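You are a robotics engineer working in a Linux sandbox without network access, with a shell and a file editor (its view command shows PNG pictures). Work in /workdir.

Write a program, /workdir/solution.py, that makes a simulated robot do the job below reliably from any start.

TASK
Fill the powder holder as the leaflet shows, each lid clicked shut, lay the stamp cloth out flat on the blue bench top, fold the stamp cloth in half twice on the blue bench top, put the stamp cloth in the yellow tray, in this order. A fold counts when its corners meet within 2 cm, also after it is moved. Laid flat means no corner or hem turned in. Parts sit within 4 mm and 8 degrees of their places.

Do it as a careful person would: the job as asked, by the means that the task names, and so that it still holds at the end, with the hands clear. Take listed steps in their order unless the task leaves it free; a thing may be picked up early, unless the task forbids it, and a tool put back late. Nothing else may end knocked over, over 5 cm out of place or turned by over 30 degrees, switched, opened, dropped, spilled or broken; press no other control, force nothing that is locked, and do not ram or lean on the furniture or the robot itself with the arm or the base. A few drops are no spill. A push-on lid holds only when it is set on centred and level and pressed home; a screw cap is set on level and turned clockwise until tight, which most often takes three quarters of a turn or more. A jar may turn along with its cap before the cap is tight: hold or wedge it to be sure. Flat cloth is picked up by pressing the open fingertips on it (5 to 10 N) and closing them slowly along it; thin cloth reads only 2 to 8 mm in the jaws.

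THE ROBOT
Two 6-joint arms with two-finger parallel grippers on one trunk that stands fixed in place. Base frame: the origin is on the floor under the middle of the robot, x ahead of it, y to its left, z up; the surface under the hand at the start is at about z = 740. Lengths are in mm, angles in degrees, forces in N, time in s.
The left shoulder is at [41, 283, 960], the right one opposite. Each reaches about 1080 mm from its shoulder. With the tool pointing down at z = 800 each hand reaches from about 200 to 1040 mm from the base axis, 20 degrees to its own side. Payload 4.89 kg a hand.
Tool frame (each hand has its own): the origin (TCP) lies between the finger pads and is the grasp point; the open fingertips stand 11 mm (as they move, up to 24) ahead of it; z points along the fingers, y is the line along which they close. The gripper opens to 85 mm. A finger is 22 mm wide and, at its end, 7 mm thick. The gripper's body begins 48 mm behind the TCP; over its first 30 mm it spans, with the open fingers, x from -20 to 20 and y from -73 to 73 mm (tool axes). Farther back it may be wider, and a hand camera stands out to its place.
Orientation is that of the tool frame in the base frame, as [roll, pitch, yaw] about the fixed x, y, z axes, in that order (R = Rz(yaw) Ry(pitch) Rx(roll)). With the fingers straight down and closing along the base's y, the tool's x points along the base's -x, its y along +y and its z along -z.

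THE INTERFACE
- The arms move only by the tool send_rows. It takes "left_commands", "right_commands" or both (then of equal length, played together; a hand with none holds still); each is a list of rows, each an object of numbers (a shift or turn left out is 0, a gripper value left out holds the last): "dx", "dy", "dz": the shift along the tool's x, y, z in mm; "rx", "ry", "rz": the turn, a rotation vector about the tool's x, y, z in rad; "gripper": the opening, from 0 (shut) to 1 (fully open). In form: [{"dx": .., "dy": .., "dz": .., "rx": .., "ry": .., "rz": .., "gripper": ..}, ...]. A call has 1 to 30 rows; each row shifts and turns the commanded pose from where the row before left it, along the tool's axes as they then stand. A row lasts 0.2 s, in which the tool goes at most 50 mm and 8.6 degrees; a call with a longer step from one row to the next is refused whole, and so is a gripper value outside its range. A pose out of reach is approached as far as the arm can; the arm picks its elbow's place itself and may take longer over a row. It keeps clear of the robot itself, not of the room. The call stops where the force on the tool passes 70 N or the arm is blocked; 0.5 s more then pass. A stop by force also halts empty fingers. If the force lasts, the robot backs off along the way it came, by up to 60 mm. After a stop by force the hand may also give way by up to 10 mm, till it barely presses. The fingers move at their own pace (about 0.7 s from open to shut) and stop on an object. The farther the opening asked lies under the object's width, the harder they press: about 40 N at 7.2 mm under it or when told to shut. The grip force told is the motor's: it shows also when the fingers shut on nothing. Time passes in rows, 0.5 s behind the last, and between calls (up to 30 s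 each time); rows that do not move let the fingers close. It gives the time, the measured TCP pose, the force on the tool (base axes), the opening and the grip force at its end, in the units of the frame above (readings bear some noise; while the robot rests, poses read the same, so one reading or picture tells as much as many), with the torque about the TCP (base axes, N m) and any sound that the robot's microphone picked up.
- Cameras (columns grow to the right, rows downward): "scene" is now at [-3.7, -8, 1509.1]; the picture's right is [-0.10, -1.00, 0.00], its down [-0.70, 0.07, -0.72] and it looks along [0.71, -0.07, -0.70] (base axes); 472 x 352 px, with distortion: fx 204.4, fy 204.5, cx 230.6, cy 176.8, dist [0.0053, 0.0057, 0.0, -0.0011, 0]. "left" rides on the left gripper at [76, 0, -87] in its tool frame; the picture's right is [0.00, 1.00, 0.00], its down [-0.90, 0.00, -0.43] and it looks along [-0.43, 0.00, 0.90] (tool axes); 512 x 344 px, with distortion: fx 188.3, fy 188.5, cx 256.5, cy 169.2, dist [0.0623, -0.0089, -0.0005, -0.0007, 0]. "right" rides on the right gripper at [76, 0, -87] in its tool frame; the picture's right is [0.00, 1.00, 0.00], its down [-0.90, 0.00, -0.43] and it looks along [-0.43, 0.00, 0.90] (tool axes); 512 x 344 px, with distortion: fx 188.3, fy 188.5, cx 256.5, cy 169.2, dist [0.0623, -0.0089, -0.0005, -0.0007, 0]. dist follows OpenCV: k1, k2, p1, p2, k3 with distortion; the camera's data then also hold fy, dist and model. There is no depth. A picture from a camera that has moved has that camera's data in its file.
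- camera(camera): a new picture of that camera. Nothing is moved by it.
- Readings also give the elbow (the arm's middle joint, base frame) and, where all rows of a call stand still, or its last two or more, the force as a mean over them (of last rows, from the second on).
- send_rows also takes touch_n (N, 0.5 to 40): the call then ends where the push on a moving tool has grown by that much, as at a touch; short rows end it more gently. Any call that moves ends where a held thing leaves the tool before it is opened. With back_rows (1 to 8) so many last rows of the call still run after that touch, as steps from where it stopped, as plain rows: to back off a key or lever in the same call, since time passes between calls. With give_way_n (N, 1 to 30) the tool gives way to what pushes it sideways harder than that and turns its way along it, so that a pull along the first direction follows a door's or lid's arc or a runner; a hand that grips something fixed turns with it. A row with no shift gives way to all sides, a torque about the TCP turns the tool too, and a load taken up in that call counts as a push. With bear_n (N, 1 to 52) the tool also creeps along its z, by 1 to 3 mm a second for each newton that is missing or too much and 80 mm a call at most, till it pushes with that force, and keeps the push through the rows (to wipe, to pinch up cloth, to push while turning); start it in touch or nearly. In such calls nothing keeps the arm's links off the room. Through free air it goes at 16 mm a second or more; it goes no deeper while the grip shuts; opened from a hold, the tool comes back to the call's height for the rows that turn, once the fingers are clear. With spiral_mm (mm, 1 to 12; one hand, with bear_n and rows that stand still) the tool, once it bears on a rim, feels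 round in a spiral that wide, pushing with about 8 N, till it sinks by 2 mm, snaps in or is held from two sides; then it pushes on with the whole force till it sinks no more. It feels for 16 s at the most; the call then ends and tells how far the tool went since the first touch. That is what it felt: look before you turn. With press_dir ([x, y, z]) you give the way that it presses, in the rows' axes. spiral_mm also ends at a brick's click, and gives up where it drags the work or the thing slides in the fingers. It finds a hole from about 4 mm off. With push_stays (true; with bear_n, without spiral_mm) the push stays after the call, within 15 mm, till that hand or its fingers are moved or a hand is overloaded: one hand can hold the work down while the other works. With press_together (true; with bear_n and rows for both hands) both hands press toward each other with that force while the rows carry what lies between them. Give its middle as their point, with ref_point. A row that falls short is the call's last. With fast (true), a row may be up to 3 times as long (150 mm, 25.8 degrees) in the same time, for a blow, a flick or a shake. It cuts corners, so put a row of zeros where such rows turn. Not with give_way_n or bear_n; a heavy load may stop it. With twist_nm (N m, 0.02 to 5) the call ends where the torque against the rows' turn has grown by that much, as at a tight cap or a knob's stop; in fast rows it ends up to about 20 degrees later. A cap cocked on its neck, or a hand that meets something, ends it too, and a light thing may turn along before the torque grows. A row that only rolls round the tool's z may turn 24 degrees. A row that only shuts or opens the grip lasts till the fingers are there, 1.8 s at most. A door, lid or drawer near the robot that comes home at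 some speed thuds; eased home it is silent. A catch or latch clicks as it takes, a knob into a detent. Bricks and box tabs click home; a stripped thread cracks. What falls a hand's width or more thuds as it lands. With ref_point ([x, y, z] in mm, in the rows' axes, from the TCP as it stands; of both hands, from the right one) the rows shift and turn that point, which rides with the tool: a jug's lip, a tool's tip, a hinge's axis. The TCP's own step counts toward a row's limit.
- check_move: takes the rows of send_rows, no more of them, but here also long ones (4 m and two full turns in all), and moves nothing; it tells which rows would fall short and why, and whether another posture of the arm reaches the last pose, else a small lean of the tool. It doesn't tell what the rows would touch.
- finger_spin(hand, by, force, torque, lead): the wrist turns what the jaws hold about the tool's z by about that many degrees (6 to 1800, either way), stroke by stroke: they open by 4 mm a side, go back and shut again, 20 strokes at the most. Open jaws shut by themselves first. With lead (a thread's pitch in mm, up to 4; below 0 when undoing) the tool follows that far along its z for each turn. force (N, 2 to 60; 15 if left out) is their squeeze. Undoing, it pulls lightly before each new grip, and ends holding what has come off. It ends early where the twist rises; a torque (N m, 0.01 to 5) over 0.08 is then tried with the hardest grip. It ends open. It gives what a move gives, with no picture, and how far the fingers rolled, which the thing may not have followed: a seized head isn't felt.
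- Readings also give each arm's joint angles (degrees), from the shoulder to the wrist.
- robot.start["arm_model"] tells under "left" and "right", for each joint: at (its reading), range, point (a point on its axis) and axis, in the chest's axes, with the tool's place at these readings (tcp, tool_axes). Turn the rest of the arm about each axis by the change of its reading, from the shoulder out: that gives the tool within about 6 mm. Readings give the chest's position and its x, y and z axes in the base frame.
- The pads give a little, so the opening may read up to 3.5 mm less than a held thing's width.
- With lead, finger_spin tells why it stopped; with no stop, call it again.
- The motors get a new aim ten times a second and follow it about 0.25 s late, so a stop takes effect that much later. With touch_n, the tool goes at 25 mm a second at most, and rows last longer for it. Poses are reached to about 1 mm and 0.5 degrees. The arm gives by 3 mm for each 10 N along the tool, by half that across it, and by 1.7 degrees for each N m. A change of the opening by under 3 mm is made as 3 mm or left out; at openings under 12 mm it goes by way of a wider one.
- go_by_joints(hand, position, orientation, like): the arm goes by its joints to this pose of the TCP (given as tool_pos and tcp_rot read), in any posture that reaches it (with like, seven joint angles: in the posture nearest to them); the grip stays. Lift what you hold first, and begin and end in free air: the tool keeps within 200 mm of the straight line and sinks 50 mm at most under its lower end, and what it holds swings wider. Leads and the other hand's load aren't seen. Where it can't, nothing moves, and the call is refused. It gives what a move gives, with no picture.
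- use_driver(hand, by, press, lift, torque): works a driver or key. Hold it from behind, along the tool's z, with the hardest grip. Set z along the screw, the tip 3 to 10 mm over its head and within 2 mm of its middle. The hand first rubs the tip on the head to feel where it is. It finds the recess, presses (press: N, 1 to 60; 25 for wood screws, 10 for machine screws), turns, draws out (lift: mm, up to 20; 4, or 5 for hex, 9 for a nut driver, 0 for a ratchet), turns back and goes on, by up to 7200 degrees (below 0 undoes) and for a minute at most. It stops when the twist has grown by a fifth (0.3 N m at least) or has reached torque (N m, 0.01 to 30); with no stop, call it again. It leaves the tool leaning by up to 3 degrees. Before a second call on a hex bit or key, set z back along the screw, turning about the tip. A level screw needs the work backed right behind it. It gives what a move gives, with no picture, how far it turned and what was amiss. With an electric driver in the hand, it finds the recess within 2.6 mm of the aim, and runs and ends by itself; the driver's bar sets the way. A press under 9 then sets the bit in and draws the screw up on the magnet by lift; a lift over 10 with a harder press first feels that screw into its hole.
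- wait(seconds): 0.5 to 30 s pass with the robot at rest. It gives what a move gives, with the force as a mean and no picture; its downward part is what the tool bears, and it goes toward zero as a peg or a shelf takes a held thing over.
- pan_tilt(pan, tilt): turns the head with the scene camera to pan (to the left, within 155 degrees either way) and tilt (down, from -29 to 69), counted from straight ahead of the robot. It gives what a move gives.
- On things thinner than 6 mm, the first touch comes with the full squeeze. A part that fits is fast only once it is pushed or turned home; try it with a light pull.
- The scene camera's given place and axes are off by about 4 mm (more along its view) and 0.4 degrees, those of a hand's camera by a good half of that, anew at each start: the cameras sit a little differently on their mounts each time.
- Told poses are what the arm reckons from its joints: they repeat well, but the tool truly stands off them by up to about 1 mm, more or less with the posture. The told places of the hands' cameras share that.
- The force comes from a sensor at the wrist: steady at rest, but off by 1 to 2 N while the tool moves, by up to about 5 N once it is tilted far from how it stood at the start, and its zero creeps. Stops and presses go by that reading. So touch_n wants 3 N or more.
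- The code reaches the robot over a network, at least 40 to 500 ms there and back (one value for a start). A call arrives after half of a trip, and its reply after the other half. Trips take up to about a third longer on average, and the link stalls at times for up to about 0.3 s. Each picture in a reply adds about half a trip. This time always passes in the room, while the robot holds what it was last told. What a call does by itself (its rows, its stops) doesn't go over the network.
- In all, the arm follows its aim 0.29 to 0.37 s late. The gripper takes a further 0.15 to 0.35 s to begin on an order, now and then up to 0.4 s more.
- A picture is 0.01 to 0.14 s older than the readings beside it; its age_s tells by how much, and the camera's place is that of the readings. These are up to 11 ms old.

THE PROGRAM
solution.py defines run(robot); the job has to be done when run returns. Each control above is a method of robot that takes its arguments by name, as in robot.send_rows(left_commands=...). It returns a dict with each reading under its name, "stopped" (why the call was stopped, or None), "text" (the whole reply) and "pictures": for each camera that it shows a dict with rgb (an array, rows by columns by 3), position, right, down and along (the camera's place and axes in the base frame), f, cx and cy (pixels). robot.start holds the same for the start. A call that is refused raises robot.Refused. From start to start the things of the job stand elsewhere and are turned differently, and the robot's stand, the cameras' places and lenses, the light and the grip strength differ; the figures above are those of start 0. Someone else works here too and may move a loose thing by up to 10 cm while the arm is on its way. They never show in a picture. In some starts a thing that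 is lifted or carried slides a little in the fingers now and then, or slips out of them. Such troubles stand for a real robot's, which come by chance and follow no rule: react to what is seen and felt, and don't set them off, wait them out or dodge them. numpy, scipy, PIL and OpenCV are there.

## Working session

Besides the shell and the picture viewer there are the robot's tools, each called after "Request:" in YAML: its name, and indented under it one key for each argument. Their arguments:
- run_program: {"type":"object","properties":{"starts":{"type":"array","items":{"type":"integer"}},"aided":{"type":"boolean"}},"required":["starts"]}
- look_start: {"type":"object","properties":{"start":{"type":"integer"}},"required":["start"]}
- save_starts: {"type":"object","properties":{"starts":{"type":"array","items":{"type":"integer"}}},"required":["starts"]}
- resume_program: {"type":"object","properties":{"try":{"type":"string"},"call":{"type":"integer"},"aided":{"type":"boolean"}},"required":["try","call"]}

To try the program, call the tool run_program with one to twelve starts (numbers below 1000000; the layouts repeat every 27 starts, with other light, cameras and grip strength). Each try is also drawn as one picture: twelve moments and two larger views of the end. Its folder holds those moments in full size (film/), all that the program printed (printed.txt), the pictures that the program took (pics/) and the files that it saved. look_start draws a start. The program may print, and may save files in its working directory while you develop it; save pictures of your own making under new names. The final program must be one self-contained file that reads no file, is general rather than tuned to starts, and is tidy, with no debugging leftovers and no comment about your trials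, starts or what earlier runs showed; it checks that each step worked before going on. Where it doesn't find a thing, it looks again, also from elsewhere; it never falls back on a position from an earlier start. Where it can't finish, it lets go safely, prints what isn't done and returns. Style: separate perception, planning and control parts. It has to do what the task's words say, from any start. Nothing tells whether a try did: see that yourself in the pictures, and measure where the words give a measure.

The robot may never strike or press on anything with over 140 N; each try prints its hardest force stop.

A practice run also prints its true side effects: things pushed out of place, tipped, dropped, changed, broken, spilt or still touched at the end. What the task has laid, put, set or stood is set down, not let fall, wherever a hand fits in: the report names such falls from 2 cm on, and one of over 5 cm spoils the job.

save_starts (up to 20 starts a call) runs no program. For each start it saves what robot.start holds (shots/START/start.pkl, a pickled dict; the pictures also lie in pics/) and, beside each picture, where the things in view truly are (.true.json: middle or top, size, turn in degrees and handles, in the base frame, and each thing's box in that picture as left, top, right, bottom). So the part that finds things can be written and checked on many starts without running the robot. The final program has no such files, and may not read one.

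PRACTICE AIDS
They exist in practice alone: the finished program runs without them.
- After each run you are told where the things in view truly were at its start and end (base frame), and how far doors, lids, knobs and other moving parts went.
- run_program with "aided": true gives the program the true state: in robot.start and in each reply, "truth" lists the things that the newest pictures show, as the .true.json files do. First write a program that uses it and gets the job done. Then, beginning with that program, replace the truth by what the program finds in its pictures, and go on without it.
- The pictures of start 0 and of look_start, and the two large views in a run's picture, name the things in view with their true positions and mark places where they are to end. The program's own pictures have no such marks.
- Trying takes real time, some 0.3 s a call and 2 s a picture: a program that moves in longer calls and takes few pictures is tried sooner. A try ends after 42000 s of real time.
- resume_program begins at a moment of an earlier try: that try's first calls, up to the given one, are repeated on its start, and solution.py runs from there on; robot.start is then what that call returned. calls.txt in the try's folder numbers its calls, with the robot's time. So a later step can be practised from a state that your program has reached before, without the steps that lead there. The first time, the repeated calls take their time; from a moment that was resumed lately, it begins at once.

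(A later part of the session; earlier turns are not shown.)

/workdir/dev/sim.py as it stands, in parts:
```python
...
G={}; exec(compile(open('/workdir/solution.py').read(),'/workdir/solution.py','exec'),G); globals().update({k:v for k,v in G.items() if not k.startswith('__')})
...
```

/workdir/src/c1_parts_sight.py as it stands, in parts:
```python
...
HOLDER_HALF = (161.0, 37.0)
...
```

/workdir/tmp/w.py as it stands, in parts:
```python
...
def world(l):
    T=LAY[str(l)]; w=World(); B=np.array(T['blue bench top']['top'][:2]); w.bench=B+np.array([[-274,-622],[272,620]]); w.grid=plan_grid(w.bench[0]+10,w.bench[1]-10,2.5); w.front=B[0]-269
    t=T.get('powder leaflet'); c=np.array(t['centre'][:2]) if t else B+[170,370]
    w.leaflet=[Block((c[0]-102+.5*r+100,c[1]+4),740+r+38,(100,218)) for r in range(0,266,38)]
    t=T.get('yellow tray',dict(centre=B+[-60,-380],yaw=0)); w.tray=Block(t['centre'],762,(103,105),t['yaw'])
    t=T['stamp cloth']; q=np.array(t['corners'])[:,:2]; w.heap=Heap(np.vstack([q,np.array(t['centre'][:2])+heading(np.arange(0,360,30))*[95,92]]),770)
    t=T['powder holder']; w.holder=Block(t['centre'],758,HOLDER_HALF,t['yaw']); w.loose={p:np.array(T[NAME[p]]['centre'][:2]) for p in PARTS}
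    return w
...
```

```bash
cd /workdir; cat src/d1_space.py src/e_body.py src/h_main.py; cat dev/simcloth.py dev/dry.sh dev/build.sh dev/devtail.py dev/devlib.py dev/trace.py dev/trace2.py dev/dbg.py
```

```text
# ======================================================================================
# Planning: free space and routes.
# ======================================================================================

PARKED = {hand: np.array([570.0, 490.0 * SIDE[hand], 930.0]) for hand in HANDS}
TRAVEL_Z = 860.0


def hand_balls(hand, poses, opening, load=()):
    """Balls that cover the fingers, palm, camera, wrist and load at these poses: their centres and radii."""
    tip, half = tip_ahead(opening), opening / 2
    right_half = [(x, half + 3.5, tip - 4, 4.5) for x in (-7, 0, 7)] + [(x, half + 5, tip - 16, 6) for x in (-6, 6)]
    right_half += [(0, half + 9, tip - 32, 12), (0, half + 14, tip - 50, 16), (0, 40 + half / 3, -60, 21),
                   (0, 22, -68, 22), (76, 32, -94, 21)]
    balls = np.array(right_half + [(x, -y, z, r) for x, y, z, r in right_half] + [
        (76, 0, -94, 21), (46, 0, -112, 22), (0, 0, -112, 42), (0, 0, -158, 43), (0, 0, -200, 50), (0, 0, -242, 58),
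        *load])
    poses = np.asarray(poses, float)
    centres = poses[..., None, :3] + balls[:, :3] @ np.swapaxes(axes_of(poses), -1, -2)
    return np.concatenate([centres, arm_posture(hand, poses)[3][..., None, :]], -2), np.append(balls[:, 3], 60)


def clearance(hand, poses, opening, blocks, load=()):
    """How near the hand comes to the blocks, or its body to the bench, at each pose."""
    centres, radii = hand_balls(hand, poses, opening, load)
    distance = np.where(radii > 10, centres[..., 2] - BENCH_Z, np.inf)
    for block in blocks:
        distance = np.minimum(distance, block.distance(centres))
    return (distance - radii).min(-1)


def hands_apart(left, right, opening=OPEN):
    """How near the two hands come to each other at each pair of poses."""
    (a, a_radii), (b, b_radii) = hand_balls('left', left, opening), hand_balls('right', right, opening)
    distance = np.linalg.norm(a[..., :, None, :] - b[..., None, :, :], axis=-1)
    return (distance - a_radii[:, None] - b_radii).min((-1, -2))


def traced(poses, count=10):
    """Evenly spaced poses along each leg of a path."""
    return np.concatenate([np.linspace(a, b, count) for a, b in zip(poses, poses[1:])])


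def drawn_in(hand, pose):
    """The pose, moved toward the shoulder as far as it takes for the arm to stretch there."""
    poses = pose + np.append(unit([60.0, 420.0 * SIDE[hand]] - pose[:2]), np.zeros(4)) * np.arange(0, 90, 3)[:, None]
    return poses[(arm_posture(hand, poses)[0] < 809).argmax()]


def route(hand, start, goal, opening, blocks, height, load=()):
    """Six poses that lead from start to goal, as low as the height and the blocks allow; None if none are found."""
    goal = unwound(hand, goal)
    wanted = min(8.0, clearance(hand, goal, opening, blocks, load) - 1)
    for z in height + np.arange(0, 130, 14):
        up, over = (drawn_in(hand, shifted(pose, dz=max(z - pose[2], 0))) for pose in (start, goal))
        inward = np.append(unit(PARKED[hand][:2] * [0.1, 0.9] - (up + over)[:2] / 2), np.zeros(4))
        for pull, shares in itertools.product((0, 60, 130, 220, 330), ((0.33, 0.67), (0, 1), (0, 0), (1, 1))):
            vias = up + (over - up) * np.array([[0.33] * 3 + [shares[0]] * 3, [0.67] * 3 + [shares[1]] * 3]) + inward * pull
            poses = traced([up, *vias, over], 18)
            if within_reach(hand, poses, -3).all() and clearance(hand, poses, opening, blocks, load).min() > wanted:
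                return np.array([start, up, *vias, over, goal])
    return None


# ======================================================================================
# Control: the arms.
# ======================================================================================

def other(hand):
    return HANDS[hand == 'left']


class Trouble(Exception):
    """A step that did not go as planned."""


class Body:
    """Moves the hands along poses of the base frame, and takes their pictures."""

    def __init__(self, robot):
        self.robot = robot
        self.state = robot.start
        self.cast = dict.fromkeys(HANDS)
        self.mount = {}
        self.heard = ''

    def pose(self, hand):
        axes = Rotation.from_euler('xyz', self.state[hand + '_tcp_rot'], degrees=True).as_matrix()
        return unwound(hand, pose_from(self.state[hand + '_tool_pos'], axes))

    def width(self, hand):
        return self.state[hand + '_width']

    def force(self, hand):
        return np.array(self.state[hand + '_contact_force'])

    def look(self, hand):
        view = View(self.robot.camera(camera=hand)['pictures'][hand], self.cast[hand], self.mount.get(hand))
        self.cast[hand] = view.cast
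        return view

    def send(self, rows, **options):
        """Plays rows for one or both hands; tells whether they ran to their end."""
        for k in range(0, len(next(iter(rows.values()))), 30):
            self.state = self.robot.send_rows(**{h + '_commands': r[k:k + 30] for h, r in rows.items()}, **options)
            self.heard += str(self.state.get('heard') or '')
            if self.state['stopped'] or 'out of reach' in self.state['text']:
                return False
        return True

    def go(self, paths, grip=None, step=45.0, swing=8.0, **options):
        """Takes each hand through its poses, the hands keeping time; tells whether they arrived."""
        tracks = {h: np.vstack([self.pose(h), unwound(h, np.atleast_2d(p))]) for h, p in paths.items()}
        legs = [np.diff(track, axis=0) for track in tracks.values()]
        lengths = [np.maximum(np.linalg.norm(leg[:, :3], axis=1) / step, np.linalg.norm(leg[:, 3:], axis=1) / swing)
                   for leg in legs]
        counts = np.ceil(np.max(lengths, 0)).astype(int).clip(1)
        rows = {}
        for hand, track in tracks.items():
            poses = np.vstack([track[0]] + [np.linspace(a, b, n + 1)[1:] for a, b, n in zip(track, track[1:], counts)])
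            axes = axes_of(poses)
            shifts = np.einsum('nji,nj->ni', axes[:-1], np.diff(poses[:, :3], axis=0))
            turns = Rotation.from_matrix(axes[:-1].transpose(0, 2, 1) @ axes[1:]).as_rotvec()
            rows[hand] = [dict(zip(('dx', 'dy', 'dz', 'rx', 'ry', 'rz'), row))
                          for row in np.hstack([shifts, turns]).tolist()]
            if grip is not None:
                rows[hand][0]['gripper'] = grip / OPEN
        if swing > 8.5 or step > 49:
            options['fast'] = True
        return self.send(rows, **options)

    def grip(self, hands, *openings, before=0, **options):
        """Sets the fingers to the openings in turn, after `before` rows at rest."""
        rows = [{'dz': 0.0}] * before + [{'gripper': opening / OPEN} for opening in openings] + [{'dz': 0.0}]
        return self.send({hand: rows for hand in hands}, **options)

    def bear_down(self, hand, force, **options):
        """Presses straight down with that force, from a touch."""
        down = axes_of(self.pose(hand)).T @ -UP
        return self.send({hand: [{'dz': 0.0}] * 8}, bear_n=force, press_dir=down.tolist(), **options)

    def travel(self, goals, blocks, grip=None, height=TRAVEL_Z, load=()):
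        """Takes the hands to their goals, together where there is room for that, else in turn."""
        routes = {hand: route(hand, self.pose(hand), goal, max(self.width(hand), grip or 0), blocks, height, load)
                  for hand, goal in goals.items()}
        if any(poses is None for poses in routes.values()):
            raise Trouble('there is no free way for the hand')
        for stages in ([HANDS], [HANDS[:1], HANDS[1:]], [HANDS[1:], HANDS[:1]]):
            now = {hand: self.pose(hand) for hand in HANDS}
            least = min(15, hands_apart(*now.values()) - 1)
            for stage in stages:
                ways = {h: traced(routes[h]) if h in stage and h in routes else now[h][None] for h in HANDS}
                if hands_apart(*ways.values(), opening=60).min() < least:
                    break
                now = {hand: ways[hand][-1] for hand in HANDS}
            else:
                for paths in ({h: routes[h][1:] for h in stage if h in routes} for stage in stages):
                    if paths and not self.go(paths, grip, *((36, 8) if load else (60, 18))):
                        raise Trouble('the hand was stopped on its way')
                return
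        raise Trouble("the hands are in each other's way")

    def parked(self, hand):
        """A pose out of the other hand's way."""
        return np.array([*PARKED[hand], np.clip(self.pose(hand)[3], -120, 120), 0, 0])

    def go_alone(self, hand, goal, blocks, grip=None, height=TRAVEL_Z):
        """Takes one hand to its goal and the other out of its way."""
        self.travel({hand: goal, other(hand): self.parked(other(hand))}, blocks, grip, height)


# ======================================================================================
# The job.
# ======================================================================================

def clear_hands(body):
    """Lets go of whatever the hands hold where it is, and lifts them off the bench."""
    for hand in HANDS:
        pose = body.pose(hand)
        if pose[2] < SIGHT_Z - 5:
            body.grip([hand], min(body.width(hand) + 10, OPEN) if body.width(hand) > 8 else 30)
            body.go({hand: [shifted(pose, dz=15), shifted(pose, dz=SIGHT_Z + 10 - pose[2])]})


def persist(body, world, step, needed, steps):
    """Repeats a step until it tells that its work is done, with a new look at the bench after each trouble."""
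    for _ in range(steps):
        try:
            if step():
                return
        except Trouble as trouble:
            print(f'Looking again, as {trouble}.')
            clear_hands(body)
            missing = survey(body, world, needed)
            if missing:
                raise Trouble(f'the {missing[0]} is not to be found') from trouble
    raise Trouble('it did not succeed in several attempts')


def run(robot):
    body, world = Body(robot), World()
    survey(body, world)
    holder = HolderWork(body, world)
    persist(body, world, lambda: holder.slide(filling_cost(world), 0.7), ['holder'], 8)
    for part in PARTS:
        persist(body, world, lambda: holder.advance(part), ['holder', part.name], 8)
    persist(body, world, lambda: holder.slide(parking_cost(world), 0.2), ['holder'], 8)
    persist(body, world, ClothWork(body, world).advance, ['cloth'], 30)
def rect(x0,x1,y,w): return np.float32([[x0,y+w/2],[x0,y-w/2],[x1,y-w/2],[x1,y+w/2]])
def patch(name,f):
    o=getattr(G['ClothWork'],name)
    def g(s,*a,**k): v=o(s,*a,**k); f(s,*a,**k); return v
    setattr(G['ClothWork'],name,g)
def moved(s,c,p,g,t=0,sp=0): r.Q=np.float32(g+turned(r.Q-p,t))
patch('shove',moved); patch('tow',moved)
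def trailed(s,y,sp,l):
    r.Q=np.float32([[F+30,s.line+150],[F+12,s.line-130],[F+252,s.line-140],[F+255,s.line+60],[F+200,s.line+100]]) if s.lays==1 else rect(F+8,F+(290 if s.lays==2 else 306),s.line,241)
patch('trail',trailed)
def folded(s,c,k):
    lo,hi=r.Q.min(0),r.Q.max(0); r.Q=rect((lo[0]+hi[0])/2,hi[0],(lo[1]+hi[1])/2,hi[1]-lo[1]); r.layers*=2
patch('fold',folded)
patch('stow',lambda s,c,k:setattr(r,'Q',np.float32(r.Q-r.Q.mean(0)+r.Y.centre)))
_grip=R.grip
def grip(s,h,w,p,M):
    if w<1 and s.s[h+'_width']>20 and len(r.P)==sum(f[2]>742 for f in r.P.values()) and s.H.gap(p+M[:,2]*21)>0 and Heap(s.Q,0).gap(p+M[:,2]*21)<30 and p[2]<790: s.s[h+'_width']=1.2*s.layers; return
    _grip(s,h,w,p,M)
R.grip=grip
if os.environ.get('SKIP'):  # begin with the holder filled and parked
    def run_(robot):
        body,world=G['Body'](robot),G['World']()
        r.H=Block((F+390,-120),758,HOLDER_HALF,-90); r.P={p:at_height(r.H.at(HOLES[p.hole]),p.seat) for p in PARTS}; world.placed=list(G['PARTS'])
        G['survey'](body,world); G['persist'](body,world,G['ClothWork'](body,world).advance,['cloth'],30)
    G['_run']=run_
#!/bin/bash
# dry runs of several starts, two at a time, with terse output
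cd /workdir; printf '%s\n' "$@" | xargs -P 2 -I{} sh -c 'OMP_NUM_THREADS=1 timeout ${TMO:-150} python3 dev/sim.py {} 1 > /tmp/o{}.txt 2>&1'
for s in "$@"; do grep -v -E '^Trying|^$' /tmp/o$s.txt | tail -${N:-5} | cut -c1-170; grep -h -E "NOROUTE|TROUBLE|Error" /tmp/mock/start$s/log.txt | head -2 | cut -c1-200; done
cd /workdir; cat src/*.py dev/devlib.py "$@" dev/devtail.py > solution.py

_run = run
def run(robot):
    try: _run(robot)
    except Exception:
        import traceback; log(traceback.format_exc())
    log('END real', time.time() - T0)


import time, os, pickle, re
T0 = time.time()
START = int((re.findall(r'start(\d+)', os.getcwd()) or [0])[-1])
def log(*a):
    with open('log.txt', 'a') as f: print(*[np.round(x, 1).tolist() if isinstance(x, (np.ndarray, float)) else x for x in a], file=f)
_send = Body.send
def send(self, rows, **o):
    ok = _send(self, rows, **o)
    if not ok: log('   !', round(self.state['clock'], 1), [l[:150] for l in self.state['text'].split('\n') if 'reach' in l or 'stop' in l])
    return ok
Body.send = send
def truth(b): return {t['name']: t for t in b.state.get('truth', [])}
def rep(b, tag, hands=HANDS):
    log(f"{tag} t={b.state['clock']:.1f}/{time.time()-T0:.0f}", *[f"| {h[0]} {np.round(b.pose(h)).astype(int).tolist()} F={np.round(b.force(h),1).tolist()} w={b.width(h)}" for h in hands])
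def cl(b, tag):
    t = truth(b).get('stamp cloth')
    if not t: log('  ', tag, 'no truth'); return None
    c = np.array(t['own_corners'])
    log('  ', tag, (c-[0,0,740]).astype(int).tolist(), 'open', t['lies_open'], 'top', t['top_z'], 'sides', np.round(np.linalg.norm(c-np.roll(c,-1,0),axis=1)).astype(int).tolist())
    return c
def snap(b, view, name, c, r=190):
    g = plan_grid((c[0]-r, c[1]-r), (c[0]+r, c[1]+r), 1.0)[::-1, ::-1]
    im = np.clip(view.sample(view.rgb, at_height(g, 742))*1.3, 0, 255).astype(np.uint8)
    t = truth(b).get('stamp cloth')
    for k, p in enumerate(t['own_corners'] if t else []):
        q = (int(c[1]+r-1-p[1]), int(c[0]+r-1-p[0])); cv2.circle(im, q, 2, (255,255,0), -1)
    cv2.putText(im, f'{START} {name}', (5,15), 0, .5, (255,255,255), 1)
    cv2.imwrite(f'top_{name}.png', im[..., ::-1])
# ---- development tracing
TRUE = {}; NOW = {}; N = [0]; PICS = []
NAME = {p: (p.name.replace(' jar', ' powder jar').replace(' lid', ' jar lid').replace('dabber', 'anti static dabber').replace('brush', 'powder brush')) for p in PARTS}
def blook(self, hand):
    p = self.robot.camera(camera=hand); self.state = dict(self.state, truth=p.get('truth', [])); TRUE.update(truth(self))
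    v = self.view = View(p['pictures'][hand], self.cast[hand], self.mount.get(hand)); self.cast[hand] = v.cast; self.pic = p['pictures'][hand]
    PICS.append(dict(pic=self.pic, hand=hand, mount=self.mount.get(hand), cast=v.cast, truth=truth(self), clock=self.state['clock'])); pickle.dump(PICS[-1], open(f'pic_{len(PICS):03d}.pkl', 'wb'))
    return v
Body.look = blook
def hook(cls, name, after, before=None):
    f = getattr(cls, name)
    def g(self, *a, **k):
        if before: before(self, *a, **k)
        r = f(self, *a, **k); after(self, r, *a, **k); return r
    setattr(cls, name, g)
def send(self, rows, **o):
    ok = _send(self, rows, **o); s = self.state
    if not ok and ('touch_n' not in o or 'as much as was asked' not in str(s['stopped'])) and 'spiral_mm' not in o: log('   !', round(s['clock'], 1), str(s['stopped'])[:110], [l[:110] for l in s['text'].split('\n') if 'reach' in l])
    if NOW.get('pose') is not None and ('touch_n' in o or 'bear_n' in o):
        h = next(iter(rows)); NOW['text'] += ' %s%s' % ('T' if 'touch_n' in o else 'B%d' % o['bear_n'], (self.pose(h) - NOW['pose'])[:3].round(1).tolist()) + ('*' if s.get('heard') else '')
        if 'spiral_mm' in o and 'it sank and bears' not in str(s['stopped']): NOW['text'] += ' <' + str(s['stopped'])[28:120] + '>'
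    return ok
Body.send = send
_T = Trouble.__init__
def T_(self, *a): _T(self, *a); log('   TROUBLE', a, NOW.get('text', ''), 'pic', len(PICS)); NOW.update(pose=None, text='')
Trouble.__init__ = T_
def err(name, xy): return (np.array(xy) - TRUE[name]['centre'][:2]).round(1).tolist() if name in TRUE else '?'
hook(World, 'update', lambda s, r, v: log('survey', r, 'pic', len(PICS), 'front', s.front, 'worst', max([0] + [int(np.linalg.norm(err(NAME[p], q))) for p, q in s.loose.items() if NAME[p] in TRUE])))
hook(HolderWork, 'calibrate', lambda s, r, h: (h in s.body.mount and not NOW.get(h)) and (NOW.update({h: 1}), log('mount', h, s.body.mount[h].round(2).tolist())))
hook(HolderWork, 'slide', lambda s, r, c, g: log('holder', s.world.holder.centre.round(), round(s.world.holder.turn), err('powder holder', s.world.holder.centre), 'cost %.1f' % c(s.world.holder.centre[None], np.array([s.world.holder.turn]))[0], 't', round(s.body.state['clock'])))
def picked(s, r, part, carry, end): NOW['text'] = f"{part.name} {r.hand[0]}{-r.pick[4]:.0f} err{err(NAME[part], s.world.loose[part])} w{s.body.width(r.hand)}"
hook(HolderWork, 'pick', picked)
def sighted(s, r, hand, near):
    if NOW.get('part'): NOW['pose'] = grip_pose(s.world.seat(NOW['part']) + UP * NOW['part'].hold, NOW['part'].width, *NOW['carry'].place[3:5]); NOW['part'] = None
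hook(HolderWork, 'sight_holder', sighted)
hook(HolderWork, 'insert', lambda *a: NOW.update(pose=None), lambda s, part, carry: NOW.update(part=part, carry=carry))
hook(HolderWork, 'press_shut', lambda s, r, *a: NOW.update(text=NOW['text'] + ' pressed ' + s.body.heard))
_shows = shows_at
def shows_at(view, part, foot):
    points = at_height(foot[:2] + plan_grid((-1, -1), (1.1, 1.1), 0.25) * part.disc / 2, foot[2] + part.height)
    NOW['text'] += ' seen %.2f' % view.sample(view.likeness(part.colour), points).mean(); return _shows(view, part, foot)
hook(HolderWork, 'advance', lambda s, r, p: (log(round(s.body.state['clock']), NOW['text']), NOW.update(text='')))
# ---- cloth tracing
def seen_(self, c):
    b = self.body; name = f'{N[0]:02d}'; N[0] += 1
    snap(b, b.view, name, c.centre); t = truth(b).get('stamp cloth'); s = ''
    if t:
        q = np.array(t['own_corners']); d = lambda i, j: int(np.linalg.norm(q[i] - q[j]))
        s = f"{(q - [TRUE['blue bench top']['top'][0] - 269, 0, 740]).astype(int).tolist()} open {t['lies_open']} top {t['top_z'] - 740:.0f} d {[d(0,1), d(1,2), d(2,3), d(3,0), d(0,2), d(1,3)]} e {self.world.front - TRUE['blue bench top']['top'][0] + 269:.1f}"
    log(f"L{name} p{len(PICS)} t{b.state['clock']:.0f} {c.spread:.3f} {c.sides.round().astype(int).tolist()} g{c.gaps.max():.0f} | {s}".replace(', ', ','))
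hook(ClothWork, 'look', seen_)
hook(ClothWork, '__init__', lambda s, r, *a: log('CLOTH line', s.line, 'mounts', list(s.body.mount)))
W_ = lambda s: [s.body.width(h) for h in HANDS]
hook(ClothWork, 'take', lambda s, r, *a: log('  take', r[1], [s.body.width(h) for h in r[0]], [round(s.body.force(h)[2]) for h in r[0]]))
hook(ClothWork, 'shove', lambda s, r, c, p, g, t=0: log('  shove', np.round(np.array(g) - p), round(t)))
hook(ClothWork, 'tow', lambda s, r, c, p, g, t, sp: log('  tow', np.round(np.array(g) - p), round(t)))
hook(ClothWork, 'trail', lambda s, r, y, sp, l: log('  trail', round(sp), '->', round(s.body.pose('left')[1] - s.body.pose('right')[1]), round(l), NOW.get('w'), W_(s)), lambda s, *a: NOW.update(w=W_(s)))
_plan_lift = plan_lift
def plan_lift(*a):
    r = _plan_lift(*a); log('  pinch', r and ('hem' if len(r[0].swerves) == 3 else 'heap', r[0].points.round().tolist(), [r[1][h][3:5].round().tolist() for h in HANDS])); return r
for n_ in ('fold', 'stow', 'lay_by_hem', 'bring_near'): hook(ClothWork, n_, lambda *a: 0, lambda *a, n_=n_: log(n_.upper()))
_adv = ClothWork.advance
def adv(self):
    NOW.setdefault('t0', self.body.state['clock'])
    if self.body.state['clock'] - NOW['t0'] > LIMIT: raise RuntimeError('time limit')
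    r = _adv(self)
    if r: log('DONE')
    return r
ClothWork.advance = adv
LIMIT = 380
_route = route
def route(hand, start, goal, opening, blocks, height, load=()):
    r = _route(hand, start, goal, opening, blocks, height, load)
    if r is None:
        g = unwound(hand, goal)
        log('NOROUTE', hand, np.array(start), g, 'h', height, 'reach', within_reach(hand, start, -3), within_reach(hand, g, -3), np.round(arm_posture(hand, start)[:2]), np.round(arm_posture(hand, g)[:2]), 'cl', clearance(hand, start, opening, blocks, load), clearance(hand, g, opening, blocks, load))
    return r
```

```bash
cd /workdir; cat src/f_holder.py; cat dev/sim.py
```

```text
# ======================================================================================
# Control: looking round, and filling the holder.
# ======================================================================================

SURVEYS = (  # poses of the left hand, which the right hand mirrors
    ((700, 400, 1030, 0, 0), (690, 140, 1030, 0, 0), (800, 140, 1030, 0, 15)),
    ((820, 330, 1000, 0, 15), (760, 160, 960, 0, 10), (720, 270, 980, 0, 0), (740, 520, 1000, 0, 5)))


def survey(body, world, needed=None):
    """Looks over the bench, and again from elsewhere if that does not show all that is needed."""
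    for stations in SURVEYS:
        views = []
        for x, y, z, yaw, lean in stations:
            body.travel({hand: [x, y * SIDE[hand], z, yaw, lean, 0] for hand in HANDS}, world.blocks(), OPEN)
            views += [body.look(hand) for hand in HANDS]
        missing = [name for name in world.update(views) if needed is None or name in needed]
        if not missing:
            break
    return missing


class HolderWork:
    """Puts the parts into the holder, and the holder out of the cloth's way."""

    def __init__(self, body, world):
        self.body, self.world = body, world
        self.calibrations = dict.fromkeys(HANDS, 0)

    def calibrate(self, hand):
        """Finds how the hand's camera sits, once the hand can look at the holder from all round."""
        body, world = self.body, self.world
        if hand in body.mount or self.calibrations[hand] == 2:
            return
        dots = at_height(world.holder.at(DOTS[1:5]), HOLDER_Z)
        target = dots[arm_posture(hand, pose_with(np.zeros(3), dots, 0))[0].argmin()]
        low, high = (look_poses(hand, target, z, world.blocks()) for z in (SIGHT_Z, SIGHT_Z + 75))
        if not len(high) or not len(low) or np.ptp(low[:, 3]) < 140:
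            return
        yaws = np.linspace(max(low[0, 3], low[-1, 3] - 270), low[-1, 3], 4)
        views = []
        for poses, yaw in list(zip((low, high, high, low), yaws))[::1 if body.pose(hand)[3] < yaws.mean() else -1]:
            body.go_alone(hand, poses[np.abs(poses[:, 3] - yaw).argmin()], world.blocks(), OPEN)
            views.append(body.look(hand))
        self.calibrations[hand] += 1
        mount = fit_mount(views, world.holder)
        if mount is None:
            raise Trouble('the holder is not where it was')
        body.mount[hand] = mount

    def sight_holder(self, hand, near):
        """Finds the holder's exact place in a new picture, and gives that picture."""
        view = self.body.look(hand)
        holder = fit_holder(view, self.world.holder, near[:2])
        if holder is None:
            raise Trouble('the holder is not where it was')
        self.world.holder = holder
        return view

    def look_at_holder(self, hand, near):
        body, world = self.body, self.world
        for dot in sorted(at_height(world.holder.at(DOTS), HOLDER_Z), key=lambda dot: np.linalg.norm(dot - near[:3])):
            poses = look_poses(hand, dot, SIGHT_Z + 20, world.blocks())
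            if len(poses):
                body.go_alone(hand, poses[np.linalg.norm((poses - near)[:, 3:], axis=1).argmin()], world.blocks(), OPEN)
                return self.sight_holder(hand, near)
        raise Trouble('the holder is out of sight')

    def close_on(self, hand, pose, opening, width, depth):
        """Lowers the open fingers by `depth` round a thing of that width, and grips it."""
        body = self.body
        body.travel({hand: shifted(pose, dz=depth + 25)}, self.world.blocks(), opening, pose[2] + depth + 25)
        body.go({hand: shifted(pose, dz=depth + 4)})
        if not body.go({hand: pose}, touch_n=5) and body.pose(hand)[2] > pose[2] + 2:
            raise Trouble('something is in the way of the fingers')
        body.grip([hand], 0)
        if not width - 8 < body.width(hand) < width + 8:
            raise Trouble('the fingers missed')

    def release(self, hand, opening, rise):
        self.body.grip([hand], opening)
        self.body.go({hand: [shifted(self.body.pose(hand), dz=z) for z in (8, 24, rise)]})

    def slide(self, cost_of, least_gain):
        """Slides the holder to where the cost is lower; tells whether it stays because that is not worth it."""
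        body, world = self.body, self.world
        slide = plan_slide(world, cost_of, least_gain)
        if slide is None:
            return True
        hand, before = slide.hand, world.holder
        self.calibrate(hand)
        self.look_at_holder(hand, slide.poses[0])
        first = slide.poses[0].copy()
        first[:2] = world.holder.at(turned(first[:2] - before.centre, -before.turn))
        first[3] += world.holder.turn - before.turn
        self.close_on(hand, first, slide.opening, slide.width, 14)
        arrived = body.go({hand: slide.poses[1:]}, step=14, swing=4)
        world.holder = slide.goal
        self.release(hand, slide.opening, 60)
        if not arrived:
            raise Trouble('the holder does not slide')
        self.look_at_holder(hand, body.pose(hand))
        return False

    def pick(self, part, carry, end):
        """Sights a part, picks it up for a carry to `end`, and gives that carry as it then is."""
        body, world, hand = self.body, self.world, carry.hand
        self.calibrate(hand)
        top = at_height(world.loose[part], BENCH_Z + part.height)
        body.go_alone(hand, sight_pose(carry.pick, top, SIGHT_Z), world.blocks(), OPEN, SIGHT_Z)
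        view = body.look(hand)
        for near, place in world.loose.items():
            if np.linalg.norm(place - top[:2]) < 120:
                found = fit_disc(view, near.colour, near.disc, place, BENCH_Z + near.height, 16)
                if found is None and near == part:
                    raise Trouble(f'the {part.name} is not where it was')
                world.loose[near] = place if found is None else found
        carry = plan_carry(part, at_height(world.loose[part], BENCH_Z), end, world.blocks(part), [hand])
        if carry is None:
            raise Trouble(f'there is no room round the {part.name}')
        self.close_on(hand, carry.pick, part.width + 13, part.width, part.height - part.hold)
        return carry

    def bring(self, part, carry, goal):
        """Carries the held part to a pose, no higher than it has to."""
        hand, load = carry.hand, load_balls(part, carry.pick)
        blocks = self.world.blocks(part) + self.world.contents()
        self.body.go({hand: [shifted(self.body.pose(hand), dz=z) for z in (4, 10)]})
        self.body.travel({hand: goal}, blocks, None, carry.pick[2] + 14, load)

    def set_down(self, part, carry, pose):
        self.bring(part, carry, shifted(pose, dz=14))
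        self.body.go({carry.hand: shifted(pose, dz=-3)}, touch_n=4)
        self.release(carry.hand, part.width + 12, part.height + 15)

    def insert(self, part, carry):
        """Takes the held part to its hole, or a lid to its jar, and feels it home."""
        body, world, hand = self.body, self.world, carry.hand
        self.bring(part, carry, hole_sight(world, part, carry, load_balls(part, carry.pick)))
        self.sight_holder(hand, world.seat(part))
        pose = seated_pose(world, part, carry)
        entry = 8 if part in LIDS else HOLDER_Z - part.seat
        if not body.go({hand: [np.maximum(pose, [-np.inf, -np.inf, body.pose(hand)[2], *[-np.inf] * 3]),
                               shifted(pose, dz=entry + 14), shifted(pose, dz=entry + 5)]}, step=20):
            raise Trouble(f'the {part.name} was stopped on its way')
        body.heard = ''
        body.go({hand: shifted(pose, dz=-3)}, touch_n=4)
        for options in ({}, {'spiral_mm': 5}, {'spiral_mm': 8}, None):
            if body.pose(hand)[2] < pose[2] + 4 or 'snap' in body.heard:
                return
            if options is not None:
                body.bear_down(hand, 10, **options)
        raise Trouble(f'the {part.name} does not go in')

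    def put_in(self, part, carry):
        body, world, hand = self.body, self.world, carry.hand
        carry = self.pick(part, carry, world.seat(part))
        try:
            self.insert(part, carry)
        except Trouble:
            if body.width(hand) > part.width - 8:
                self.set_down(part, carry, carry.pick)
            raise
        world.holder.centre += (body.pose(hand) - seated_pose(world, part, carry))[:2]
        self.release(hand, part.width + 6, part.height + 15)
        del world.loose[part]
        world.placed.append(part)
        top = world.seat(part) + UP * part.height
        body.travel({hand: drawn_in(hand, sight_pose(carry.place, top, top[2] + 100, 20))}, world.blocks(), OPEN, SIGHT_Z)
        if not shows_at(body.look(hand), part, world.seat(part)):
            world.placed.remove(part)
            raise Trouble(f'the {part.name} is not in its place')
        if part in LIDS and 'snap' not in body.heard:
            world.unshut.append(part)
            self.press_shut(part, hand, carry.place)

    def press_shut(self, lid, hand, like):
        """Presses on a seated lid with the shut fingers, turned like the given pose, until it clicks."""
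        body, world = self.body, self.world
        pose = pose_with([11.0 * np.sign(round(like[4])), 0, tip_ahead(0)], world.seat(lid) + UP * lid.height, *like[3:5])
        body.go_alone(hand, shifted(pose, dz=30), world.blocks(), 0, SIGHT_Z)
        body.heard = ''
        body.go({hand: shifted(pose, dz=-4)}, touch_n=5)
        for force in (32, 42, 52):
            if 'snap' not in body.heard:
                body.bear_down(hand, force)
        body.go({hand: shifted(pose, dz=30)})
        if 'snap' not in body.heard:
            raise Trouble(f'the {lid.name} does not click shut')
        world.unshut.remove(lid)

    def shut_again(self, lid):
        carry = plan_carry(lid, self.world.seat(lid), self.world.seat(lid), self.world.blocks(lid))
        if carry is None:
            raise Trouble(f'the {lid.name} is out of reach')
        self.look_at_holder(carry.hand, carry.place)
        self.press_shut(lid, carry.hand, carry.place)

    def advance(self, part):
        """Puts a part in its place, or else nearer to it; tells whether it is in place for good."""
        world = self.world
        if part in world.unshut:
            self.shut_again(part)
            return True
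        carry = plan_carry(part, at_height(world.loose[part], BENCH_Z), world.seat(part), world.blocks(part))
        cost = carry.cost if carry else np.inf
        relay = plan_relay(world, part, cost - RELAY_COST) if cost > LEAN_COSTS[5] else None
        if relay:
            carry, spot = relay
            carry = self.pick(part, carry, spot)
            self.set_down(part, carry, carry.place)
            world.loose[part] = spot[:2]
        elif carry:
            self.put_in(part, carry)
        elif self.slide(filling_cost(world), 0.1):
            raise Trouble(f'the {part.name} is out of reach')
        return part in world.placed
"""toy simulator for dry runs: python3 dev/sim.py START [tail]"""
import sys, os, json, pickle, numpy as np, cv2, time
from scipy.spatial.transform import Rotation as Ro
st=int(sys.argv[1]); os.makedirs(f'/tmp/mock/start{st}',exist_ok=True); os.chdir(f'/tmp/mock/start{st}'); open('log.txt','w')
G={}; exec(compile(open('/workdir/solution.py').read(),'/workdir/solution.py','exec'),G); globals().update({k:v for k,v in G.items() if not k.startswith('__')})
T=json.load(open('/workdir/tmp/layouts.json'))[str(st%27)]; rng=np.random.default_rng(st)
NAME={p:(p.name.replace(' jar',' powder jar').replace(' lid',' jar lid').replace('dabber','anti static dabber').replace('brush','powder brush')) for p in PARTS}
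B=np.array(T['blue bench top']['top'][:2]); F=B[0]-269
def rgb(r,b,l): return 120*np.exp(np.array([r,0,b])-(r+b)/3+l)*[.8,1,1.1]
C=dict(blue=rgb(0,0,0),white=rgb(.14,-.12,.38),gold=rgb(.3,-.51,0),teal=rgb(-.6,-.11,-.4),red=rgb(1.1,-.14,-.5),violet=rgb(.42,.4,-.27),black=rgb(.14,-.1,-1),brown=rgb(.38,-.32,-.45),wood=rgb(.48,-.53,-.3),yellow=rgb(.36,-1,-.1),purple=rgb(.3,.23,-.25))
C.update(paper=C['white'],slate=C['black']); K=np.array([[188.3,0,256.5],[0,188.3,169.2],[0,0,1]]); DIST=[.0623,-.0089,-.0005,-.0007,0]
uv=np.stack(np.meshgrid(np.arange(512.),np.arange(344.)),-1).reshape(-1,1,2); RAY=np.c_[cv2.undistortPoints(uv,K,np.array(DIST))[:,0],np.ones(len(uv))].astype(np.float32)
class R:
    Refused=RuntimeError
    def __init__(s):
        s.s=dict(clock=0.,stopped=None,text=''); s.n=0; s.pics=0; s.held={}; s.mount={h:rng.normal(size=6)*[1.7,1.7,3.5,.15,.15,.15] for h in HANDS}
        for h,p in (('left',[588.8,209.5,1007.6]),('right',[614.8,-329.2,1059.6])): s.s.update({h+'_tool_pos':p,h+'_tcp_rot':[180,0,180],h+'_width':85.,h+'_contact_force':[0,0,0],h+'_grip_force':0})
        s.start=s.s; t=T['powder holder']; s.H=Block(t['centre'],758,HOLDER_HALF,t['yaw']); s.P={p:at_height(T[NAME[p]]['centre'],740.) for p in PARTS}
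        t=T.get('yellow tray',dict(centre=B+[-60,-380],yaw=0)); s.Y=Block(t['centre'],762,(100,105),t['yaw']); t=T.get('powder leaflet'); s.L=np.array(t['centre'][:2]) if t else B+[170,370]
        t=T['stamp cloth']; q=np.array(t['corners'])[:,:2]; s.Q=cv2.convexHull(np.float32(np.vstack([q,np.array(t['centre'][:2])+heading(np.arange(0,360,60))*[85,80]])))[:,0]; s.warned=set()
    def warn(s,*a):
        if (s.n,a[0]) not in s.warned: s.warned.add((s.n,a[0])); print('call',s.n,*a,[f.name for f in __import__('traceback').extract_stack() if 'solution' in f.filename and f.name not in('g','send','go','run','persist','<lambda>')][-3:])
    def wait(s,seconds): return s.s
    def frame(s,h): return np.array(s.s[h+'_tool_pos']),Ro.from_euler('xyz',s.s[h+'_tcp_rot'],degrees=True).as_matrix()
    def support(s,p,f):
        d=np.linalg.norm(f[:2]-s.H.at(HOLES[p.hole]))
        return (p.seat+2*(p in LIDS) if d<1 else 778.5 if p in LIDS else 758) if s.H.gap(f)<0 else 740,d
    def put(s,h,p,M):
        s.s[h+'_tool_pos']=p.tolist(); s.s[h+'_tcp_rot']=Ro.from_matrix(M).as_euler('xyz',degrees=True).tolist()
        if h in s.held:
            o,l,u=s.held[h]
            if o=='H':
                old=s.H; s.H=Block(p+M@l,758,HOLDER_HALF,float(bearing(M@u)))
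                for q,f in s.P.items():
                    if f[2]>742: f[:2]=s.H.at(turned(f[:2]-old.centre,-old.turn))
            else: s.P[o]=p+M@l
    def grip(s,h,w,p,M):
        if h in s.held:
            if w>s.s[h+'_width']:
                o=s.held.pop(h)[0]
                if o!='H':
                    z=s.support(o,s.P[o])[0]
                    if s.P[o][2]-z>3: s.warn('dropped',o.name,s.P[o][2]-z)
                    s.P[o][2]=min(z,s.P[o][2]+1)
                s.s[h+'_width']=w
            return
        tip=p+M[:,2]*21
        if w<1 and s.s[h+'_width']>20:
            for o,f in s.P.items():
                if np.linalg.norm(tip[:2]-f[:2])<14 and tip[2]<f[2]+o.height and s.s[h+'_width']<80:
                    l=(f-p)@M; l[1]=0; s.held[h]=(o,l,0); s.s[h+'_width']=o.width-.5; return
            if s.H.gap(tip)<0 and tip[2]<760:
                s.held[h]=('H',(at_height(s.H.centre,0)-p)@M,at_height(heading(s.H.turn),0)@M); s.s[h+'_width']=74 if s.s[h+'_width']>80 else 14; return
            if Heap(s.Q,0).gap(tip)<12 and tip[2]<756: s.s[h+'_width']=1.2*s.layers; return
        s.s[h+'_width']=w
    layers=1
    def send_rows(s,left_commands=None,right_commands=None,**o):
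        s.s=dict(s.s,stopped=None,text='',heard=None); s.n+=1; k=3 if o.get('fast') else 1
        if left_commands and right_commands: assert len(left_commands)==len(right_commands)
        for h,rows in (('left',left_commands),('right',right_commands)):
            if not rows: continue
            assert len(rows)<=30; p,M=s.frame(h)
            for r in rows:
                d=np.array([r.get(x,0) for x in('dx','dy','dz')]); w=np.array([r.get(x,0) for x in('rx','ry','rz')])
                assert np.linalg.norm(d)<=50*k and np.degrees(np.linalg.norm(w))<=8.6*k,(d,w)
                r0=arm_posture(h,pose_from(p,M))[1]; p=p+M@d; M=M@Ro.from_rotvec(w).as_matrix(); s.put(h,p,M)
                if 'touch_n' in o: s.s['clock']+=max(0,np.linalg.norm(d)/25-.2)
                if 'gripper' in r: assert 0<=r['gripper']<=1; s.grip(h,85*r['gripper'],p,M)
                q=pose_from(p,M); a=arm_posture(h,q); held=s.held.get(h,[None])[0]
                if a[0]>814 or abs(a[1])>174 or abs(a[1]-r0)>100 or wrist_bend(h,q)>272: s.warn(h+' out of reach',q.round(),np.round(a[:2]))
                bl=[Block(f,f[2]+x.height,radius=x.width/2) for x,f in s.P.items() if x!=held and np.linalg.norm(f[:2]-(p+M[:,2]*21)[:2])>14]+[s.Y]*int(s.Y.gap(p)>0)
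                if clearance(h,q,s.s[h+'_width'],bl)<-1.5: s.warn(h+' hits',q.round(),clearance(h,q,s.s[h+'_width'],bl).round(1))
                if hands_apart(*[pose_from(*s.frame(x)) for x in HANDS],30)<0 and not(left_commands and right_commands): s.warn('hands touch')
                if held not in(None,'H'):
                    z,miss=s.support(held,s.P[held]); f=s.P[held]
                    if any(b.gap(f)<held.width/2 and f[2]<b.top for b in bl): s.warn('load hits',f.round())
                    if 'spiral_mm' in o and miss<4:
                        p=p+at_height(s.H.at(HOLES[held.hole]),held.seat)-f; s.put(h,p,M); s.s['heard']='snap' if held in LIDS and rng.random()<.7 else None; s.s['stopped']='sank'; break
                    if f[2]<z-1.5: p=p+UP*(z-1.5-f[2]); s.put(h,p,M); s.s['stopped']='touch'; break
                elif o.get('bear_n',0)>30: s.s['heard']='snap'
        s.s['clock']+=.2*len(left_commands or right_commands)+.75
        return s.s
    def camera(s,camera):
        p,M=s.frame(camera); s.pics+=1; pic=dict(position=p+M@[76,0,-87],right=M@[0,1,0],down=M@unit([-.9,0,-.43]),along=M@unit([-.43,0,.9]),f=188.3,cx=256.5,cy=169.2,dist=DIST)
        m=s.mount[camera]; A=np.array([pic[k] for k in('right','down','along')]); o=pic['position']+m[:3]@A; A=Ro.from_rotvec(m[3:],degrees=True).as_matrix()@A
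        d=RAY@np.float32(A); d=d[:,:2]/np.minimum(d[:,2:],-1e-3); im=np.tile(np.float32(C['wood']*.9),(len(d),1)); at=lambda z:np.float32(o[:2])+d*np.float32(z-o[2])
        def paint(gap,c,z,i=slice(None)): a=np.clip(.5-gap/((o[2]-z)/170),0,1)[:,None]; im[i]=im[i]*(1-a)+a*c
        q=at(740); paint(Block(B,0,(274.5,622)).gap(q),C['blue'],740); paint(Block(s.L+[54,0],0,(150,210)).gap(q),C['white']*.85,740)
        paint(s.Y.gap(at(760)),C['yellow'],760); paint(Heap(s.Q,0).gap(at(742)),C['purple'],742); q=at(758); paint(s.H.gap(q),C['wood'],758)
        discs=[(758,c,6.5,C[n]) for c,n in zip(s.H.at(DOTS),DOT_COLOURS)]
        for x,f in s.P.items(): discs+=[(f[2]+z,f[:2],x.disc if z==x.height else x.width/2-2*(x in JARS),C[x.colour] if z==x.height else C[x.handle] if x.handle and z<56 else C[x.colour]*.75) for z in [*range(0,x.height-3,8),x.height]]
        for z,c,r,col in sorted(discs,key=lambda t:t[0]):
            e=(c-o[:2])/(z-o[2]); i=np.nonzero((abs(d[:,0]-e[0])<(r+4)/(o[2]-z))&(abs(d[:,1]-e[1])<(r+4)/(o[2]-z)))[0]; paint(np.linalg.norm(o[:2]+d[i]*(z-o[2])-c,axis=1)-r,col,z,i)
        pic['rgb']=np.uint8(np.clip(im+rng.normal(size=im.shape)*2,0,255)).reshape(344,512,3); s.s['clock']+=.3
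        return dict(pictures={camera:pic},text='',stopped=None,clock=s.s['clock'])
r=R()
if os.path.exists('/workdir/dev/simcloth.py'): exec(open('/workdir/dev/simcloth.py').read())
t0=time.time(); G['run'](r); print(st,'calls',r.n,'pics',r.pics,'clock',round(r.s['clock']),'cpu',round(time.time()-t0),'placed',sum(r.support(p,f)[1]<1.1 for p,f in r.P.items()))
print(open('log.txt').read()[-int(sys.argv[2]) if len(sys.argv)>2 else -60:])
```

```bash
cd /workdir; python3 - <<'E'
s=open('dev/simcloth.py').read()
s=s.replace("world.placed=list(G['PARTS'])\n","world.placed=list(G['PARTS']); world.holder=G['Block']((F+390,-120),758,HOLDER_HALF,-90)\n")
open('dev/simcloth.py','w').write(s)
E
bash dev/build.sh dev/trace.py dev/trace2.py dev/dbg.py; SKIP=1 N=14 timeout 300 dev/dry.sh 0 6; cut -c1-200 /tmp/mock/start0/log.txt | tail -40
```

```text
0 calls 165 pics 33 clock 390 cpu 22 placed 10
    if self.body.state['clock'] - NOW['t0'] > LIMIT: raise RuntimeError('time limit')
RuntimeError: time limit
6 calls 141 pics 29 clock 389 cpu 27 placed 10
    if self.body.state['clock'] - NOW['t0'] > LIMIT: raise RuntimeError('time limit')
RuntimeError: time limit
L14 p21 t209 0.428 [256,192,134,166] g18 | 
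  pinch ('hem', [[865.0, 89.0], [696.0, -16.0]], [[42.0, 0.0], [20.0, 0.0]])
L15 p22 t223 0.428 [256,192,134,166] g18 | 
  pinch ('hem', [[864.0, 90.0], [697.0, -16.0]], [[42.0, 0.0], [21.0, 0.0]])
L16 p23 t237 0.428 [256,191,134,166] g18 | 
  pinch ('hem', [[865.0, 89.0], [696.0, -16.0]], [[42.0, 0.0], [20.0, 0.0]])
L17 p24 t251 0.428 [256,192,134,166] g18 | 
  pinch ('hem', [[864.0, 88.0], [697.0, -17.0]], [[42.0, 0.0], [20.0, 0.0]])
L18 p25 t266 0.428 [256,192,134,166] g18 | 
  pinch ('hem', [[864.0, 88.0], [697.0, -17.0]], [[42.0, 0.0], [20.0, 0.0]])
L19 p26 t280 0.428 [256,192,134,166] g18 | 
  pinch ('hem', [[864.0, 90.0], [697.0, -17.0]], [[42.0, 0.0], [21.0, 0.0]])
L20 p27 t294 0.428 [256,192,134,166] g18 | 
  pinch ('hem', [[864.0, 89.0], [696.0, -16.0]], [[42.0, 0.0], [20.0, 0.0]])
L21 p28 t308 0.428 [256,192,134,166] g19 | 
  pinch ('hem', [[864.0, 89.0], [697.0, -16.0]], [[41.0, 0.0], [21.0, 0.0]])
L22 p29 t322 0.428 [256,192,134,166] g18 | 
  pinch ('hem', [[864.0, 90.0], [697.0, -16.0]], [[42.0, 0.0], [20.0, 0.0]])
L23 p30 t337 0.428 [256,192,134,166] g19 | 
  pinch ('hem', [[864.0, 89.0], [697.0, -16.0]], [[42.0, 0.0], [21.0, 0.0]])
L24 p31 t351 0.428 [256,191,134,167] g18 | 
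  pinch ('hem', [[864.0, 89.0], [696.0, -16.0]], [[42.0, 0.0], [21.0, 0.0]])
L25 p32 t365 0.428 [256,192,134,166] g18 | 
  pinch ('hem', [[864.0, 90.0], [697.0, -17.0]], [[42.0, 0.0], [20.0, 0.0]])
L26 p33 t379 0.428 [256,192,134,166] g18 | 
  pinch ('hem', [[865.0, 89.0], [696.0, -16.0]], [[42.0, 0.0], [20.0, 0.0]])
Traceback (most recent call last):
  File "/workdir/solution.py", line 1801, in run
    try: _run(robot)
         ~~~~^^^^^^^
  File "<string>", line 24, in run_
  File "/workdir/solution.py", line 1671, in persist
    if step():
       ~~~~^^
  File "/workdir/solution.py", line 1785, in adv
    if self.body.state['clock'] - NOW['t0'] > LIMIT: raise RuntimeError('time limit')
                                                     ^^^^^^^^^^^^^^^^^^^^^^^^^^^^^^^^
RuntimeError: time limit

END real 22.3
```

```bash
cd /workdir; sed -i "s/s.s\[h+'_width'\]>20 and len(r.P)/s.s[h+'_width']>12 and len(r.P)/" dev/simcloth.py; SKIP=1 N=14 timeout 300 dev/dry.sh 0 6; cut -c1-200 /tmp/mock/start0/log.txt | tail -50
```

```text
call 82 right hits [525. -92. 760.  90.  -0. -65.] -24.8 ['spread_out', 'lay_by_hem', 'take']
call 83 left hits [573. 111. 752. -90.  -0.  65.] -34.0 ['lay_by_hem', 'take', 'grip']
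call 83 right hits [573. -92. 752.  90.  -0. -65.] -33.6 ['lay_by_hem', 'take', 'grip']
call 101 left hits [525. 112. 760. -90.  -0.  65.] -25.4 ['advance', 'fold', 'take']
call 101 right hits [525. -93. 760.  90.  -0. -65.] -24.8 ['advance', 'fold', 'take']
call 102 left hits [573. 112. 752. -90.  -0.  65.] -34.1 ['fold', 'take', 'grip']
call 102 right hits [573. -93. 752.  90.  -0. -65.] -33.6 ['fold', 'take', 'grip']
call 114 left hits [526.  69. 760. -97.   3.  65.] -27.7 ['advance', 'fold', 'take']
call 114 right hits [526. -49. 760.  97.   3. -65.] -27.3 ['advance', 'fold', 'take']
call 115 left hits [574.  69. 752. -97.   3.  65.] -36.2 ['fold', 'take', 'grip']
call 115 right hits [574. -49. 752.  97.   3. -65.] -35.9 ['fold', 'take', 'grip']
call 128 right hits [525.   9. 760.  90.  -0. -65.] -21.3 ['advance', 'stow', 'take']
call 129 right hits [573.   9. 752.  90.  -0. -65.] -30.8 ['stow', 'take', 'grip']
0 calls 135 pics 25 clock 307 cpu 22 placed 10
call 115 right hits [627. -88. 752.  90.  -0. -65.] -34.1 ['lay_by_hem', 'take', 'grip']
call 133 left hits [579. 108. 760. -90.   0.  65.] -26.0 ['spread_out', 'lay_by_hem', 'take']
call 133 right hits [579. -89. 760.  90.   0. -65.] -25.6 ['spread_out', 'lay_by_hem', 'take']
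call 134 left hits [627. 108. 752. -90.   0.  65.] -34.5 ['lay_by_hem', 'take', 'grip']
call 134 right hits [627. -89. 752.  90.  -0. -65.] -34.2 ['lay_by_hem', 'take', 'grip']
call 152 left hits [579. 108. 760. -90.   0.  65.] -26.0 ['spread_out', 'lay_by_hem', 'take']
call 152 right hits [579. -89. 760.  90.  -0. -65.] -25.6 ['spread_out', 'lay_by_hem', 'take']
call 153 left hits [627. 108. 752. -90.   0.  65.] -34.5 ['lay_by_hem', 'take', 'grip']
call 153 right hits [627. -89. 752.  90.  -0. -65.] -34.2 ['lay_by_hem', 'take', 'grip']
call 171 left hits [579. 109. 760. -90.   0.  65.] -26.0 ['spread_out', 'lay_by_hem', 'take']
call 171 right hits [579. -89. 760.  90.   0. -65.] -25.6 ['spread_out', 'lay_by_hem', 'take']
call 172 left hits [627. 109. 752. -90.   0.  65.] -34.5 ['lay_by_hem', 'take', 'grip']
call 172 right hits [627. -89. 752.  90.  -0. -65.] -34.2 ['lay_by_hem', 'take', 'grip']
6 calls 181 pics 26 clock 395 cpu 25 placed 10
    if self.body.state['clock'] - NOW['t0'] > LIMIT: raise RuntimeError('time limit')
RuntimeError: time limit
BRING_NEAR
  shove [-1.0, 17.0] 50
L02 p9 t38 0.428 [256,192,134,166] g18 | 
  pinch ('hem', [[864.0, 89.0], [698.0, -17.0]], [[42.0, 0.0], [20.0, 0.0]])
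  trail 187 -> 281 246 [1.2, 1.2] [1.2, 1.2]
L03 p10 t71 0.816 [224,235,281,241] g23 | 
  pinch None
BRING_NEAR
  shove [12.0, 135.0] 0
L04 p11 t83 0.816 [224,234,281,241] g22 | 
  pinch None
BRING_NEAR
  shove [-0.0, -1.0] 50
L05 p12 t95 0.817 [222,235,282,241] g21 | 
  shove [35.0, 0.0] 0
L06 p13 t106 0.817 [222,236,282,240] g21 | 
  pinch None
BRING_NEAR
  shove [32.0, -43.0] 0
L07 p14 t117 0.817 [222,236,281,240] g21 | 
  pinch None
BRING_NEAR
  shove [0.0, -1.0] 50
L08 p15 t129 0.816 [281,240,223,235] g22 | 
  pinch ('hem', [[931.0, 24.0], [685.0, -7.0]], [[-11.0, 20.0], [-5.0, 20.0]])
  trail 238 -> 292 188 [1.2, 1.2] [1.2, 1.2]
L09 p16 t160 0.948 [281,241,281,241] g2 | 
LAY_BY_HEM
  tow [-30.0, 0.0] 0
L10 p17 t173 0.949 [281,241,282,241] g2 | 
  take 65 [1.2, 1.2] [0, 0]
  trail 204 -> 292 277 [1.2, 1.2] [1.2, 1.2]
L11 p18 t202 1.004 [298,241,298,241] g2 | 
FOLD
  tow [-29.0, 0.0] 0
L12 p19 t214 1.003 [298,241,298,241] g3 | 
  take 65 [1.2, 1.2] [0, 0]
L13 p20 t233 0.499 [241,148,241,148] g2 | 
FOLD
  shove [-230.0, -120.0] 90
L14 p21 t246 0.499 [241,148,240,149] g2 | 
  take 65 [2.4, 2.4] [0, 0]
L15 p22 t264 0.249 [148,120,148,120] g2 | 
STOW
  shove [-180.0, -74.0] 90
L16 p24 t281 0.248 [148,120,148,120] g2 | 
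  take 65 [4.8] [0]
L17 p25 t307 0.235 [145,116,145,116] g2 | 
DONE
END real 22.5
```

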